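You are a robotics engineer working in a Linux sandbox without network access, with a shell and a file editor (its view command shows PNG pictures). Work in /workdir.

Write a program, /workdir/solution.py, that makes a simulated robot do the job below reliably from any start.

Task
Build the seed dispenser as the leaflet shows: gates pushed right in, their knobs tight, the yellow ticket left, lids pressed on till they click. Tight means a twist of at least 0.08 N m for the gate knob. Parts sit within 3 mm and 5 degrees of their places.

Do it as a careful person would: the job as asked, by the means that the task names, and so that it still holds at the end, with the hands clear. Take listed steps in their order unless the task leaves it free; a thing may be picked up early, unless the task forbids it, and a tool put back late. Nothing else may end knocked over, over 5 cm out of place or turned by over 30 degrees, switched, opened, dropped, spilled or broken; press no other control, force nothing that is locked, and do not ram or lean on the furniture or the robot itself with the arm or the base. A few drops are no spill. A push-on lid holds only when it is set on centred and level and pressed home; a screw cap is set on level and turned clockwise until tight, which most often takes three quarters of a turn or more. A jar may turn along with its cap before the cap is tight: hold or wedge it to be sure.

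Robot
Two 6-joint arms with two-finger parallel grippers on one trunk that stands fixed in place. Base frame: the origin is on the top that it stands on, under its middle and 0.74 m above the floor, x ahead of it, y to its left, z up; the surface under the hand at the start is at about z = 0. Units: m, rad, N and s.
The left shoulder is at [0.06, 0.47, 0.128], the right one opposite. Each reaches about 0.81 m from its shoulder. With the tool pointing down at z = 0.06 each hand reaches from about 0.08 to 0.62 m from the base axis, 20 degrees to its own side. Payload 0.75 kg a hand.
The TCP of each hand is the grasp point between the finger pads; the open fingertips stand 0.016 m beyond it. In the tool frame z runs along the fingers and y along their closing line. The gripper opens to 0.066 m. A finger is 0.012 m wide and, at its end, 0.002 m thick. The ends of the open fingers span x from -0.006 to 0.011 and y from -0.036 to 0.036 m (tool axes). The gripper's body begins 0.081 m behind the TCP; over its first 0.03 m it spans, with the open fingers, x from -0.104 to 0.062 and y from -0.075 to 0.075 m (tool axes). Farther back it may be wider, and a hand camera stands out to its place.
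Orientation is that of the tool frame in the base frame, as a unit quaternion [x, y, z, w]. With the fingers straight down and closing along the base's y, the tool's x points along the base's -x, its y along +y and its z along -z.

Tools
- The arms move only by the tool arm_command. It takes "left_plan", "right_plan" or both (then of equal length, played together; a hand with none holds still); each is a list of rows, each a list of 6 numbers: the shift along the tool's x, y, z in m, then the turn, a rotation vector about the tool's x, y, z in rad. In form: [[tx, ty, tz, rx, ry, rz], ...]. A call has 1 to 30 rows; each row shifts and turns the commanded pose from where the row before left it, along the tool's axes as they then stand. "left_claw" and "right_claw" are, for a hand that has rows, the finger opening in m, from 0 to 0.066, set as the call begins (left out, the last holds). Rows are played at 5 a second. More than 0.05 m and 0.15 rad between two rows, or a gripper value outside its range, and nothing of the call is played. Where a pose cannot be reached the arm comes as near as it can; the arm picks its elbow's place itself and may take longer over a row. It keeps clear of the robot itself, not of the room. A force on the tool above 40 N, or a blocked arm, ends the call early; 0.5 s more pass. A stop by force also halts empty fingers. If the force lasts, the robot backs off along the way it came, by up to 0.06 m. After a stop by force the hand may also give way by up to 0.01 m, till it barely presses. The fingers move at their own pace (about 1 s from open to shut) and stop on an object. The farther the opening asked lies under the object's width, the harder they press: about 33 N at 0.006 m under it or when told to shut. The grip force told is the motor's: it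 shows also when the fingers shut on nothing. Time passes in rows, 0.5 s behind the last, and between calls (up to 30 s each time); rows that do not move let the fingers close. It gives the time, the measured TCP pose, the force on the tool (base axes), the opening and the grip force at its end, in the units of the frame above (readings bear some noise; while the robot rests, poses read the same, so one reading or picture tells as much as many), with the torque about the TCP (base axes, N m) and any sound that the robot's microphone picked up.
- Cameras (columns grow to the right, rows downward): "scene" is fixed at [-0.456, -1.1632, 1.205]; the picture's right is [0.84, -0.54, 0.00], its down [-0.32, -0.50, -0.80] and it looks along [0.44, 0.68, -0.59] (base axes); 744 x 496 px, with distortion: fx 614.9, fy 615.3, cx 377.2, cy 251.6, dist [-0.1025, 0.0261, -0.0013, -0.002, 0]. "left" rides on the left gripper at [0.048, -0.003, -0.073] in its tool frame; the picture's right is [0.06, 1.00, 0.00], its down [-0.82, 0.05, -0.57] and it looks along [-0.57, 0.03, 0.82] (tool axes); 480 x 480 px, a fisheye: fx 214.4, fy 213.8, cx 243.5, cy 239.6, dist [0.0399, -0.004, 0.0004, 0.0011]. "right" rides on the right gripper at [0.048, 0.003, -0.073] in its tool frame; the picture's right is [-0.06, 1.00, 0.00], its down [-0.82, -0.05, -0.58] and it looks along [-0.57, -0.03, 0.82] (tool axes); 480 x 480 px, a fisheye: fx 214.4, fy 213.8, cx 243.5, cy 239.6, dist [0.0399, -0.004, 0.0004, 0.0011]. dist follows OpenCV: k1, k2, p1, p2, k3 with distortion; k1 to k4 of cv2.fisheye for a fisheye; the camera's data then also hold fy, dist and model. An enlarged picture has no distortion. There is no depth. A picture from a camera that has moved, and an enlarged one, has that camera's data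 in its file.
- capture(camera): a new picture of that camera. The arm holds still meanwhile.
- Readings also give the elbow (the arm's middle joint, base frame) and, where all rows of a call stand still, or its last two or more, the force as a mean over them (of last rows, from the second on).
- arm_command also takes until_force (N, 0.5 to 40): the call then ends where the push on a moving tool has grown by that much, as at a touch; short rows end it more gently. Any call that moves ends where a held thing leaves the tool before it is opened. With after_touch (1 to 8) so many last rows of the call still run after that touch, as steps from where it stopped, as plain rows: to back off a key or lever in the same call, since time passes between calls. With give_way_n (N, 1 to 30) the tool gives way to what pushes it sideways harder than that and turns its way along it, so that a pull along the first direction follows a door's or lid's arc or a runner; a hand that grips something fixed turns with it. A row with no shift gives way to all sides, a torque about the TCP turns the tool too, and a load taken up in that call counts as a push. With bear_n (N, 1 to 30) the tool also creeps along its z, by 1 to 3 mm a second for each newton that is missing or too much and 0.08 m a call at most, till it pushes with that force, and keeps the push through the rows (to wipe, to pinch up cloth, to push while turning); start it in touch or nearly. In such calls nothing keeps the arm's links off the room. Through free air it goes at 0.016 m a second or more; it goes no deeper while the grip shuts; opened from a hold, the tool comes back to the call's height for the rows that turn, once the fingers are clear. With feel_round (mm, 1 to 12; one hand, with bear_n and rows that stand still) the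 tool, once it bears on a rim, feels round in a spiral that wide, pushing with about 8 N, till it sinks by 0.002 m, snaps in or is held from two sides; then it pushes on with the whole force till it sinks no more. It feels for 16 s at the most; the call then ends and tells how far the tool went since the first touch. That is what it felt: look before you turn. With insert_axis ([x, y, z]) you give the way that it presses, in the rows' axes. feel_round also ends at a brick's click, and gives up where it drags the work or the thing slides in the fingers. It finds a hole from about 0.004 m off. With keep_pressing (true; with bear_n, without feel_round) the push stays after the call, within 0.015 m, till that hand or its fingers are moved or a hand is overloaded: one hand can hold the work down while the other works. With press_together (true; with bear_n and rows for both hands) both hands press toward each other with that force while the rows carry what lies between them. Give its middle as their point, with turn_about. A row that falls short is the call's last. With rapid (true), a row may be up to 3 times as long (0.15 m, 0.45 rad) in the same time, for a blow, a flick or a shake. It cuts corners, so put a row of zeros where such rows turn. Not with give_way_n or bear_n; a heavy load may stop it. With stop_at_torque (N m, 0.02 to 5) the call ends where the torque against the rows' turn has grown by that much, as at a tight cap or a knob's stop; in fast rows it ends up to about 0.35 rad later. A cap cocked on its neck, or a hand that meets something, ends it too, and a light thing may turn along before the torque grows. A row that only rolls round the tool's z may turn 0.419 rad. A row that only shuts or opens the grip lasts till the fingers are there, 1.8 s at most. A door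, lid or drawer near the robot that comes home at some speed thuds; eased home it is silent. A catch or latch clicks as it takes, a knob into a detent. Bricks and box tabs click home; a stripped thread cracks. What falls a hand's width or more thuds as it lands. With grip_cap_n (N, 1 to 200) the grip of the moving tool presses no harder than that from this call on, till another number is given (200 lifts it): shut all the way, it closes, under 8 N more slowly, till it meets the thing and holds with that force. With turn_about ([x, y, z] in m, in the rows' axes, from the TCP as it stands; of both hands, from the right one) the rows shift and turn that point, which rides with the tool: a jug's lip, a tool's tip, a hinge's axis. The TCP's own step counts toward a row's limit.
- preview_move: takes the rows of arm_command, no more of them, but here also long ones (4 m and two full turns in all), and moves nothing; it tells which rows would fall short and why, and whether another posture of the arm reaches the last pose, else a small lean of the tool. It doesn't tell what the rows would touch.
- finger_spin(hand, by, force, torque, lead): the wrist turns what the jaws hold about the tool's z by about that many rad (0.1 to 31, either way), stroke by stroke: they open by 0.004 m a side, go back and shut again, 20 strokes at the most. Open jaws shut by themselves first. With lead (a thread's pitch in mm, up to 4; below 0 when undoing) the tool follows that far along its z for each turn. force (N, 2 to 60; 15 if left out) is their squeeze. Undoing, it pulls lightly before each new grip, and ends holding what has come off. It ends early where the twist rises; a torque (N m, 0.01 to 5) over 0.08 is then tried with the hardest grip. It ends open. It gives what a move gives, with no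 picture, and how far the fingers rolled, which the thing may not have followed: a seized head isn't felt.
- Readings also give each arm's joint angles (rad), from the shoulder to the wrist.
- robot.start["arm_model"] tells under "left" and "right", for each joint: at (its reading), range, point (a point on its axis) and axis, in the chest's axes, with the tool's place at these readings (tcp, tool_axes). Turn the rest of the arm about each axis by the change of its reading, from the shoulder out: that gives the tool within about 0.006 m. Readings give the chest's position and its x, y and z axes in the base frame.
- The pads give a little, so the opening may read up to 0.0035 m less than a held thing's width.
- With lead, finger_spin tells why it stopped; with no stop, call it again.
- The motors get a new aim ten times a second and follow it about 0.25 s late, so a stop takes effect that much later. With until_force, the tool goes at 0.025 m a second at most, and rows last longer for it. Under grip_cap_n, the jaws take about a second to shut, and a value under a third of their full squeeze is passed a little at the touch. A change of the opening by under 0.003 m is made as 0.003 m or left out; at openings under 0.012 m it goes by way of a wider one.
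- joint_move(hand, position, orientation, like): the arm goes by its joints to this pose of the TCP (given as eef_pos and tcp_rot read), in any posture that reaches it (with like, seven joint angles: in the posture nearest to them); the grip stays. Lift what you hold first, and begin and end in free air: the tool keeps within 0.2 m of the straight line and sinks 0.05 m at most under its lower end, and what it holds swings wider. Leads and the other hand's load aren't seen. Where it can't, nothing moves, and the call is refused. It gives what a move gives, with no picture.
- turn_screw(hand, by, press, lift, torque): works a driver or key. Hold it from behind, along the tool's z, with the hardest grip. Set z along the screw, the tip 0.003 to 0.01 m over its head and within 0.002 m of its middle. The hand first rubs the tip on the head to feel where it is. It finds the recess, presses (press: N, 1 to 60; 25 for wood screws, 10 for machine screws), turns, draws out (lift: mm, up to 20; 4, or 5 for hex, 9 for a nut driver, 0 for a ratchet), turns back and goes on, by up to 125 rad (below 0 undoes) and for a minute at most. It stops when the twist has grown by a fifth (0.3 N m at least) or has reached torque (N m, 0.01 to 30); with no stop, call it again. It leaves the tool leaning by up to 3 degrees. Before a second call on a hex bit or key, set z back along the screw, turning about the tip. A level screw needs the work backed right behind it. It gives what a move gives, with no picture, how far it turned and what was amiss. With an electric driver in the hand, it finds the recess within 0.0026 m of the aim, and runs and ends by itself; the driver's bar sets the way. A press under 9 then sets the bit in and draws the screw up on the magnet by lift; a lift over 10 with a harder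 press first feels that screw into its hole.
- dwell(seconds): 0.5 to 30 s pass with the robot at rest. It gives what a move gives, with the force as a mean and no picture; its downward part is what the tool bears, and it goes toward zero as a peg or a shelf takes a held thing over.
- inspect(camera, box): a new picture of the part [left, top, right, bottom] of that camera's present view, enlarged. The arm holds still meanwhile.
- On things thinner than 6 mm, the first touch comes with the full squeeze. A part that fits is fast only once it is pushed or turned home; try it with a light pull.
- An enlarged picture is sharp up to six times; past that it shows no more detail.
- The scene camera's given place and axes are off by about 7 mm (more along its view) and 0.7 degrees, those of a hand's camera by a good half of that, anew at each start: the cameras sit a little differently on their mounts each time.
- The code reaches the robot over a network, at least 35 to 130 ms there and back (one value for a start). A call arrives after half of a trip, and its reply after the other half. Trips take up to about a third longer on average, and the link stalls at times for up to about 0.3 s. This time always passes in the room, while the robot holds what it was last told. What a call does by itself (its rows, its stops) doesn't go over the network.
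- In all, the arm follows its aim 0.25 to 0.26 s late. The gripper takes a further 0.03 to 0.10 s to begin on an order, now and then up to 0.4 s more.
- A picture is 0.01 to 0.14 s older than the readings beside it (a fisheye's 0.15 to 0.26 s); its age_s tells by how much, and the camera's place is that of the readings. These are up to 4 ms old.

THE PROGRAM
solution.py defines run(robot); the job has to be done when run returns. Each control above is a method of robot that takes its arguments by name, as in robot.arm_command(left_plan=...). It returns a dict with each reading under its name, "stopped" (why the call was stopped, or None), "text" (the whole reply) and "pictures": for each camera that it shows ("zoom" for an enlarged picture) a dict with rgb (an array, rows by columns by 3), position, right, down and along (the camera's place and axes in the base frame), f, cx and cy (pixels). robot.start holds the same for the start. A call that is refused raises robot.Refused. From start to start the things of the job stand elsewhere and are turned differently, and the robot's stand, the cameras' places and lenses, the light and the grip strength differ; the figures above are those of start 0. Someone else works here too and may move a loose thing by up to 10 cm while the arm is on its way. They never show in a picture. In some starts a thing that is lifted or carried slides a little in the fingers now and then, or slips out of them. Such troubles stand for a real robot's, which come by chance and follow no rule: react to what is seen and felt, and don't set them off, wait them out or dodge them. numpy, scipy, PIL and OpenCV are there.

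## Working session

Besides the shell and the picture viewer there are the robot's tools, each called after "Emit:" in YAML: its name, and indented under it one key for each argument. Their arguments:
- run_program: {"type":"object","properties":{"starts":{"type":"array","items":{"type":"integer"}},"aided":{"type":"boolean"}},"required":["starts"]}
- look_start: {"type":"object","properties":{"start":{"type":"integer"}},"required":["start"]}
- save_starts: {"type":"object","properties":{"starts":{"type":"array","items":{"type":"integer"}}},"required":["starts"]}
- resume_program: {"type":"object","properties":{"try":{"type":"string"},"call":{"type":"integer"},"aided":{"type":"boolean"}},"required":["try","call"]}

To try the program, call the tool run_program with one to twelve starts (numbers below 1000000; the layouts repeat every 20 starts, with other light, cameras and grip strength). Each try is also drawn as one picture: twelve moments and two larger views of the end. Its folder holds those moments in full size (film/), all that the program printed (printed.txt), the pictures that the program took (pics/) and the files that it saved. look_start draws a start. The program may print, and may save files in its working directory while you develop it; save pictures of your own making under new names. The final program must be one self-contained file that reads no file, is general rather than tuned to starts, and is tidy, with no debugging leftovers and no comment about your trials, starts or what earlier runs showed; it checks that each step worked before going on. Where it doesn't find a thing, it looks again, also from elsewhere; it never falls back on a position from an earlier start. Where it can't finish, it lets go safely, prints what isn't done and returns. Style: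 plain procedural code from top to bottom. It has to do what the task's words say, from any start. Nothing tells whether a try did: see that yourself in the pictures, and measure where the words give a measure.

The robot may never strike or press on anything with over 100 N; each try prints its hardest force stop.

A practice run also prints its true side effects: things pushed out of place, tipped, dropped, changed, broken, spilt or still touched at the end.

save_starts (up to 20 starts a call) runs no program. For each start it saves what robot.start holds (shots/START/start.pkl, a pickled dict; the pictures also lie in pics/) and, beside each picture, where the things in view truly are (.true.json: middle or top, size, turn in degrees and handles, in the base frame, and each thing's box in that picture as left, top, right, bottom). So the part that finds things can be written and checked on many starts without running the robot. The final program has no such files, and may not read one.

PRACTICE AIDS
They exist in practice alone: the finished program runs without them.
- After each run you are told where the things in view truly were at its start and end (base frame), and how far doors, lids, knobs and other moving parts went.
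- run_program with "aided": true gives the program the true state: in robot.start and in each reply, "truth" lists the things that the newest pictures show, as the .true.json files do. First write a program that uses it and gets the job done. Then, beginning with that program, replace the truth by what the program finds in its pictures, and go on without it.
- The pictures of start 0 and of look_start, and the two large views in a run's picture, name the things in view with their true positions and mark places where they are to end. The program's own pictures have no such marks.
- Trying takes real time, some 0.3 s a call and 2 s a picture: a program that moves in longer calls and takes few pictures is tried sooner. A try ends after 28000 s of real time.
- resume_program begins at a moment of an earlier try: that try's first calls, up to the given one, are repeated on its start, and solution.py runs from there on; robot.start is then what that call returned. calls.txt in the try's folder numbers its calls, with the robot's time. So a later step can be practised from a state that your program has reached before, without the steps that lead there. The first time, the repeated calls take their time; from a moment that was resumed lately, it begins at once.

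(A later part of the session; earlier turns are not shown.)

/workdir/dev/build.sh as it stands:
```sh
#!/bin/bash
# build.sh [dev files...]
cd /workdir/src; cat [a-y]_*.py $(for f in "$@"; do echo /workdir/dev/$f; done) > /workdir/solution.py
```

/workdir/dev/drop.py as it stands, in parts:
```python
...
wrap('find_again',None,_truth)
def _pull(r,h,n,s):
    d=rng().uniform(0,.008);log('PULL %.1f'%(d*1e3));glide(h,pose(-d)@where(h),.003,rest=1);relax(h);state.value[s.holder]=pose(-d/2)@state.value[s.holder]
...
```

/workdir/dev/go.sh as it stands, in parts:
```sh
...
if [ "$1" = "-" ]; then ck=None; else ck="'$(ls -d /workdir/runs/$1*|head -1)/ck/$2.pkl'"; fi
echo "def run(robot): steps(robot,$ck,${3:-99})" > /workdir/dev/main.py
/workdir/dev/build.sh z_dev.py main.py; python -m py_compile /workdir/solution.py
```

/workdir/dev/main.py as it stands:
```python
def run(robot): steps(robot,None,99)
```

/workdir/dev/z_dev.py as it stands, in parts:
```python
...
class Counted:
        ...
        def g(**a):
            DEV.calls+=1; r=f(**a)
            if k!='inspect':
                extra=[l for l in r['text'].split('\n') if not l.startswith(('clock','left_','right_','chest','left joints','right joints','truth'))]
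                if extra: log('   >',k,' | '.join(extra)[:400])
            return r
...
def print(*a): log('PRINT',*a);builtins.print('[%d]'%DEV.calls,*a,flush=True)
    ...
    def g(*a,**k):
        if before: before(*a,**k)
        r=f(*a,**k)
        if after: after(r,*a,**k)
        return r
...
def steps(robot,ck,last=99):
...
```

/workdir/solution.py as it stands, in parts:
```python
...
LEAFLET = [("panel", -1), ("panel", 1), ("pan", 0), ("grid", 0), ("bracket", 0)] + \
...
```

View /workdir/runs/044_start103/film.png

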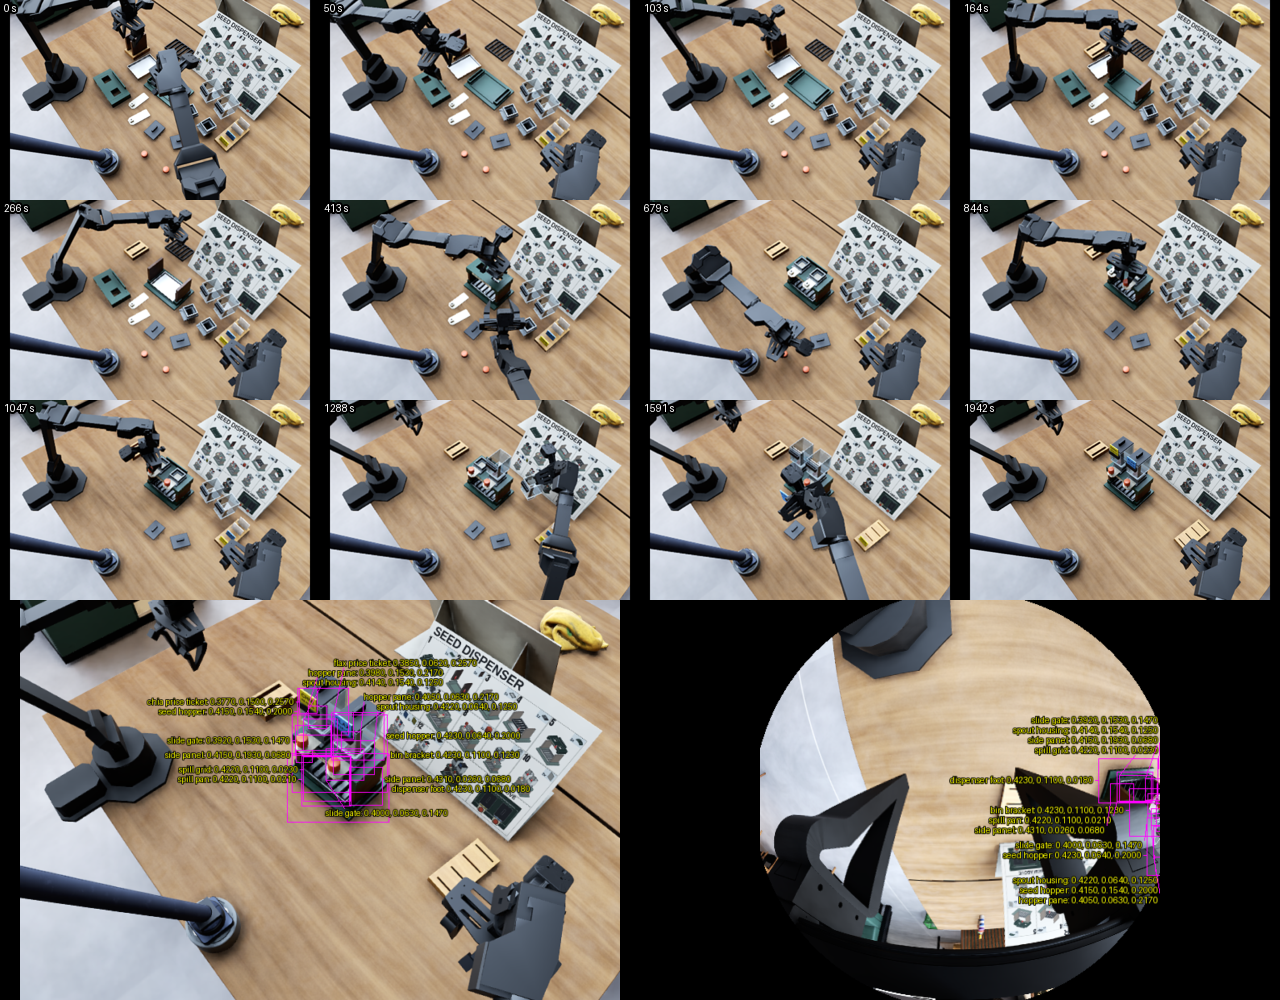

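```bash
cd /workdir; for r in runs/044_start*; do echo -n "$r: "; awk '/STEP knob/{n=0;t=0} /  roll /{n++; t+=$4; last=$NF} /CHECKPOINT done knob/{printf "turned %.1f rad, Mz %s | ", t, last}' $r/log.txt; echo; done; for s in 97 98; do echo == $s; grep -n -A28 "held thing left" runs/044_start$s/log.txt | grep -v "accept\|mv go\|support" | cut -c1-220 | head -24; done
```

```text
runs/044_start100: turned 47.3 rad, Mz 0.22 | turned 47.3 rad, Mz 0.38 | 
runs/044_start101: turned 41.8 rad, Mz 0.21 | turned 41.7 rad, Mz 0.26 | 
runs/044_start102: turned 41.6 rad, Mz 0.26 | turned 41.5 rad, Mz 0.29 | 
runs/044_start103: turned 41.7 rad, Mz 0.26 | turned 41.6 rad, Mz 0.25 | 
runs/044_start92: turned 41.5 rad, Mz 0.21 | turned 41.4 rad, Mz 0.21 | 
runs/044_start93: turned 47.2 rad, Mz 0.29 | turned 47.1 rad, Mz 0.31 | 
runs/044_start94: turned 41.8 rad, Mz 0.22 | turned 47.3 rad, Mz 0.23 | 
runs/044_start95: turned 41.7 rad, Mz 0.27 | turned 47.1 rad, Mz 0.23 | 
runs/044_start96: turned 41.6 rad, Mz 0.38 | turned 41.5 rad, Mz 0.22 | 
runs/044_start97: turned 47.4 rad, Mz 0.3 | turned 41.5 rad, Mz 0.33 | 
runs/044_start98: turned 41.5 rad, Mz 0.23 | turned 41.5 rad, Mz 0.33 | 
runs/044_start99: turned 41.6 rad, Mz 0.21 | turned 47.2 rad, Mz 0.23 | 
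== 97
275:[214 277s]    > arm_command stopped in row 7 (left hand): the held thing left the tool; the commanded pose is now the measured one
276:[214 280s] PRINT Trouble: the left arm was stopped: stopped in row 7 (left hand): the held thing left the tool; the commanded pose is now the measured one.
277-[214 280s] RECOVER {'left': (['grid'], 0.0), 'right': ([], 0.066)} set()
278-[214 280s] CHECKPOINT trouble call 214 real 453 cpu 33
279-[222 289s] FIND AGAIN grid [640. 233.   0.   0.   0.  12.]
280-[224 292s] STRAY #147 grid [640. 233.  12.] 0.12 ['0.61/0.55 [638. 238.  12.] [ 1.  2. 13.]', '0.68/0.51 [641. 237.   1.] [-4. -0. 11.]', '0.58/0.49 [644. 216.   8.] [-1.  1. 12.]']
281-[226 296s] STRAY #148 grid [638. 238.  12.] 0.04 ['0.63/0.60 [641. 237.   6.] [-0. -0. 12.]', '0.62/0.56 [644. 217.   9.] [-1.  1. 12.]', '0.60/0.55 [637. 239.  15.] [-2.  7. 11.]']
282-[228 304s] STRAY #149 grid [638. 238.  12.] 0.04 ['0.63/0.63 [641. 236.   7.] [-2.  0. 12.]', '0.63/0.62 [646. 215.   7.] [-1.  0. 12.]', '0.72/0.54 [638. 213.  36.] [34. -5. 20.]']
284-[228 304s] EXAMINE True
285-[228 304s] FOUND grid [641. 236.  -0.  -0.   0.  12.]
286-[228 304s] CHECKPOINT found grid call 228 real 491 cpu 45
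287-[228 304s] STEP grid 0
288-[228 304s]   PLAN grid 3.7 left grip [0. 0. 9.] yaw 0 tilt 20 True cpu 46
289-[228 304s] GRASP left grid grip [0. 0. 9.] yaw 0 tilt 20 [641. 236.  -0.  -0.   0.  12.]
294-[240 326s]   opening 46.8 grip 32.7
296-[242 328s]   in hand [-0.3 -0.1 -2.2  0.6  0.1 -0.2]
297-[242 328s] CHECKPOINT holding grid call 242 real 518 cpu 46
302-[244 333s]   LOOK grid True go 132.7 aside [0.2 0.9 0. ] turn [-0.2 -0.3  0.4]
== 98
410:[292 366s]    > arm_command stopped in row 8 (left hand): the held thing left the tool; the commanded pose is now the measured one
411:[292 368s] PRINT Trouble: the left arm was stopped: stopped in row 8 (left hand): the held thing left the tool; the commanded pose is now the measured one.
412-[292 368s] RECOVER {'left': (['bracket'], 0.0198), 'right': ([], 0.066)} set()
413-[292 368s] CHECKPOINT trouble call 292 real 629 cpu 44
414-[301 380s] FIND AGAIN bracket [228. 330.   0.   0.   0. -34.]
416-[303 382s]   NO MATCH #210 l ['rack', 'ticket 1'] (np.float64(0.2), 352)
417-[303 382s]   NO MATCH #211 l ['hopper 2'] (np.float64(0.27), 652)
418-[303 382s]   NO MATCH #212 l ['hopper 1'] (np.float64(0.28), 1327)
420-[303 382s]   NO MATCH #214 l ['gate 2'] (np.float64(0.13), 169)
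421-[303 382s] STRAY #215 bracket [228. 330. -34.] 0.12 ['0.68/0.69 [234. 328.  26.] [  1.  -1. -31.]', '0.67/0.69 [234. 328.  28.] [  3.  -2. -30.]', '0.68/0.69 [236. 327.  23.] [ -0.  -3. -31.]']
422-[305 387s]   NO MATCH #216 l ['gate 2'] (np.float64(0.27), 203)
425-[305 387s] STRAY #219 bracket [234. 328. -34.] 0.04 ['0.61/0.64 [234. 328.  26.] [  0.   0. -31.]', '0.52/0.53 [233. 328.  31.] [ -3.   1. -32.]', '0.37/0.37 [234. 330.  43.] [-11.   3. -32.]']
427-[307 397s]   NO MATCH #221 l ['gate 2'] (np.float64(0.34), 292)
431-[307 397s] STRAY #225 bracket [234. 328. -34.] 0.04 ['0.64/0.67 [233. 328.  24.] [  0.   0. -31.]', '0.50/0.52 [232. 331.  27.] [  1.  -0. -30.]', '0.45/0.47 [231. 334.  31.] [  1.   2. -30.]']
433-[307 397s] EXAMINE True
434-[307 397s] FOUND bracket [233. 328.  -0.   0.   0. -31.]
435-[307 397s] CHECKPOINT found bracket call 307 real 675 cpu 58
436-[307 397s] STEP bracket 0
437-[307 397s]   PLAN bracket 0.1 left grip [ 0.  0. 23.] yaw 0 tilt 0 True cpu 59
438-[307 397s] GRASP left bracket grip [ 0.  0. 23.] yaw 0 tilt 0 [233. 328.  -0.   0.   0. -31.]
```

```bash
cd /workdir; python - <<'EOF'
import glob,re
seen={}
for log in sorted(glob.glob('runs/0*_start*/log.txt')):
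    run=log.split('/')[1]
    L=open(log).read().split('\n')
    step=None;g=None
    for i,l in enumerate(L):
        if ' STEP ' in l: step=l.split('STEP ')[1]
        if ' GRASP ' in l: g=l
        if 'PRINT Trouble' in l and ('held thing left' in l or 'left the fingers' in l):
            t=re.match(r'\[(\d+) (\d+)s',l)
            print(run,'SLIP',t[2]+'s',step,'|',g[:60] if g else None)
        if 'PRINT Trouble' in l and 'not where it was' in l:
            t=re.match(r'\[(\d+) (\d+)s',l)
            print(run,'   moved',t[2]+'s',step,l.split('Trouble: ')[1])
EOF
```

```text
032_start15 SLIP 562s gate 1 | [409 547s] GRASP left gate 2 grip [-36.   0.  12.] yaw 0 til
032_start15    moved 617s gate 1 the dispenser is not where it was.
032_start16 SLIP 446s spout -1 | [353 429s] GRASP left spout 2 grip [ 0.  0. 60.] yaw -90 til
032_start17 SLIP 386s spout -1 | [262 356s] GRASP left spout 2 grip [ 0.  0. 60.] yaw 0 tilt 
032_start17    moved 397s spout -1 the spout is not where it was.
032_start18 SLIP 452s spout 1 | [326 436s] GRASP left spout 1 grip [ 0.  0. 60.] yaw 0 tilt 
032_start19 SLIP 153s panel 1 | [105 134s] GRASP left panel 1 grip [ 0.  0. 98.] yaw 0 tilt 
032_start20 SLIP 190s pan 0 | [142 178s] GRASP left pan grip [49.  0. 12.] yaw -90 tilt 0 
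032_start23 SLIP 347s spout -1 | [262 330s] GRASP left spout 2 grip [ 0.  0. 61.] yaw 0 tilt 
032_start24    moved 140s panel 1 the block is not where it was.
032_start24    moved 171s panel 1 the dispenser is not where it was.
032_start31    moved 1517s lid 1 the lid is not where it was.
033_start42    moved 440s spout 1 the spout is not where it was.
033_start45    moved 189s pan 0 the pan is not where it was.
033_start47 SLIP 248s grid 0 | [181 230s] GRASP left grid grip [0. 0. 9.] yaw 0 tilt 10 [61
033_start47    moved 268s grid 0 the grid is not where it was.
033_start47 SLIP 402s spout -1 | [300 385s] GRASP left spout 1 grip [ 0.  0. 60.] yaw 0 tilt 
033_start47    moved 436s spout -1 the spout is not where it was.
033_start48    moved 1322s pane -1 the pane is not where it was.
033_start48    moved 1421s pane -1 the pane is not where it was.
033_start49    moved 413s spout 1 the spout is not where it was.
033_start49    moved 541s gate -1 the dispenser is not where it was.
033_start54    moved 207s pan 0 the pan is not where it was.
033_start57    moved 422s spout 1 the spout is not where it was.
034_start1 SLIP 215s bracket 0 | [172 198s] GRASP left bracket grip [ 0.  0. 24.] yaw 0 tilt 
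034_start1    moved 610s hopper -1 the hopper is not where it was.
034_start1    moved 725s hopper -1 the hopper is not where it was.
034_start10    moved 337s spout -1 the spout is not where it was.
034_start11    moved 992s spout -1 the spout is not where it was.
034_start2    moved 192s bracket 0 the bracket is not where it was.
034_start2    moved 694s hopper -1 the hopper is not where it was.
034_start2    moved 851s hopper -1 the hopper is not where it was.
034_start2    moved 890s hopper -1 the hopper is not where it was.
034_start2    moved 930s hopper -1 the hopper is not where it was.
034_start2    moved 968s hopper -1 the hopper is not where it was.
034_start3    moved 861s hopper 1 the hopper is not where it was.
034_start3    moved 998s hopper 1 the hopper is not where it was.
034_start5    moved 714s hopper -1 the hopper is not where it was.
034_start5    moved 895s hopper -1 the hopper is not where it was.
034_start6    moved 190s bracket 0 the bracket is not where it was.
034_start6 SLIP 349s spout -1 | [247 330s] GRASP left spout 2 grip [ 0.  0. 61.] yaw 0 tilt 
034_start6    moved 1094s hopper -1 the hopper is not where it was.
034_start6    moved 1130s hopper -1 the hopper is not where it was.
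034_start6    moved 1166s hopper -1 the hopper is not where it was.
034_start6    moved 1202s hopper -1 the hopper is not where it was.
034_start7    moved 2064s hopper -1 the hopper is not where it was.
034_start7    moved 2343s hopper 1 the hopper is not where it was.
034_start7    moved 2465s hopper 1 the hopper is not where it was.
034_start8    moved 367s spout -1 the spout is not where it was.
034_start8    moved 580s spout 1 the spout is not where it was.
034_start8    moved 630s spout 1 the spout is not where it was.
034_start8    moved 692s spout 1 the spout is not where it was.
034_start8    moved 762s spout 1 the spout is not where it was.
034_start8    moved 836s spout 1 the spout is not where it was.
034_start8    moved 909s spout 1 the spout is not where it was.
034_start9    moved 310s spout -1 the spout is not where it was.
034_start9    moved 545s spout -1 the spout is not where it was.
034_start9    moved 654s spout 1 the spout is not where it was.
034_start9    moved 765s spout 1 the spout is not where it was.
034_start9    moved 804s spout 1 the spout is not where it was.
035_start61    moved 404s spout -1 the spout is not where it was.
035_start64    moved 223s pan 0 the pan is not where it was.
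035_start65    moved 314s bracket 0 the bracket is not where it was.
035_start65 SLIP 353s bracket 0 | [261 335s] GRASP left bracket grip [ 0.  0. 24.] yaw 0 tilt 
035_start69 SLIP 96s panel -1 | [66 84s] GRASP left panel 2 grip [ 0.  0. 99.] yaw 0 tilt 10
035_start69 SLIP 190s panel 1 | [134 174s] GRASP left panel 1 grip [ 0.  0. 98.] yaw 0 tilt 
035_start69 SLIP 1248s hopper -1 | [892 1230s] GRASP left hopper 1 grip [  0.   0. 104.] yaw 0 
035_start71    moved 810s knob 1 the knob is not where it was.
036_start72    moved 588s gate 1 the gate is not where it was.
037_start0    moved 1303s hopper -1 the hopper is not where it was.
037_start0    moved 1431s hopper -1 the hopper is not where it was.
037_start1 SLIP 572s spout 1 | [402 556s] GRASP right spout 1 grip [ 0.  0. 40.] yaw -180 t
037_start5    moved 1331s hopper 1 the hopper is not where it was.
037_start6 SLIP 446s bracket 0 | [341 425s] GRASP left bracket grip [ 0.  0. 23.] yaw 0 tilt 
037_start6    moved 1526s hopper 1 the hopper is not where it was.
037_start6 SLIP 1619s hopper 1 | [1111 1604s] GRASP left hopper 2 grip [  0.   0. 104.] yaw 0
037_start7    moved 508s spout -1 the spout is not where it was.
037_start7    moved 1539s hopper -1 the hopper is not where it was.
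037_start8    moved 1272s knob 1 the knob is not where it was.
037_start8    moved 2007s knob 1 the knob is not where it was.
037_start8    moved 2073s knob 1 the knob is not where it was.
037_start8    moved 2119s knob 1 the knob is not where it was.
037_start8    moved 2189s knob 1 the knob is not where it was.
037_start8    moved 2282s knob 1 the knob is not where it was.
037_start9 SLIP 312s grid 0 | [236 290s] GRASP left grid grip [0. 0. 9.] yaw 0 tilt 10 [62
040_start80    moved 522s gate 1 the gate is not where it was.
040_start83    moved 444s spout 1 the spout is not where it was.
040_start83    moved 886s knob 1 the knob is not where it was.
040_start83 SLIP 1153s hopper -1 | [790 1137s] GRASP right hopper 1 grip [  0.   0. 104.] yaw 0
040_start85 SLIP 100s panel -1 | [66 87s] GRASP left panel 1 grip [ 0.  0. 99.] yaw 0 tilt 20
040_start85 SLIP 1355s hopper 1 | [920 1339s] GRASP left hopper 2 grip [  0.   0. 104.] yaw 0 
040_start85 SLIP 1472s hopper 1 | [970 1448s] GRASP left hopper 2 grip [  0.   0. 104.] yaw 0 
040_start86    moved 313s bracket 0 the bracket is not where it was.
040_start88 SLIP 278s grid 0 | [214 253s] GRASP left grid grip [0. 0. 9.] yaw 0 tilt 10 [60
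040_start91 SLIP 153s panel 1 | [110 137s] GRASP left panel 2 grip [ 0.  0. 98.] yaw 0 tilt 
043_start10    moved 495s panel -1 the panel is not where it was.
043_start10    moved 623s panel -1 the panel is not where it was.
044_start101    moved 270s grid 0 the grid is not where it was.
044_start103    moved 918s knob 1 the knob is not where it was.
044_start94    moved 207s pan 0 the pan is not where it was.
044_start97 SLIP 280s grid 0 | [203 263s] GRASP left grid grip [0. 0. 9.] yaw 0 tilt 20 [64
044_start98 SLIP 368s bracket 0 | [279 351s] GRASP left bracket grip [ 0.  0. 23.] yaw 0 tilt 
044_start99    moved 213s pan 0 the pan is not where it was.
```

```bash
cd /workdir; python - <<'EOF'
s=open('dev/drop.py').read()
i=s.index('def _pull(')
open('dev/drop2.py','w').write(s[:i])
open('dev/main.py','w').write("DROP=dict(pan=.35,grid=.5,bracket=.5,spout=.55,gate=.3,hopper=.55)\ndef run(robot): steps(robot,None,[s for s in LEAFLET[:13] if s[0]!='knob'])\n")
EOF
dev/build.sh z_dev.py drop2.py main.py; python -m py_compile solution.py; tail -3 solution.py
```

```text
wrap('find_again',None,_truth)
DROP=dict(pan=.35,grid=.5,bracket=.5,spout=.55,gate=.3,hopper=.55)
def run(robot): steps(robot,None,[s for s in LEAFLET[:13] if s[0]!='knob'])
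```

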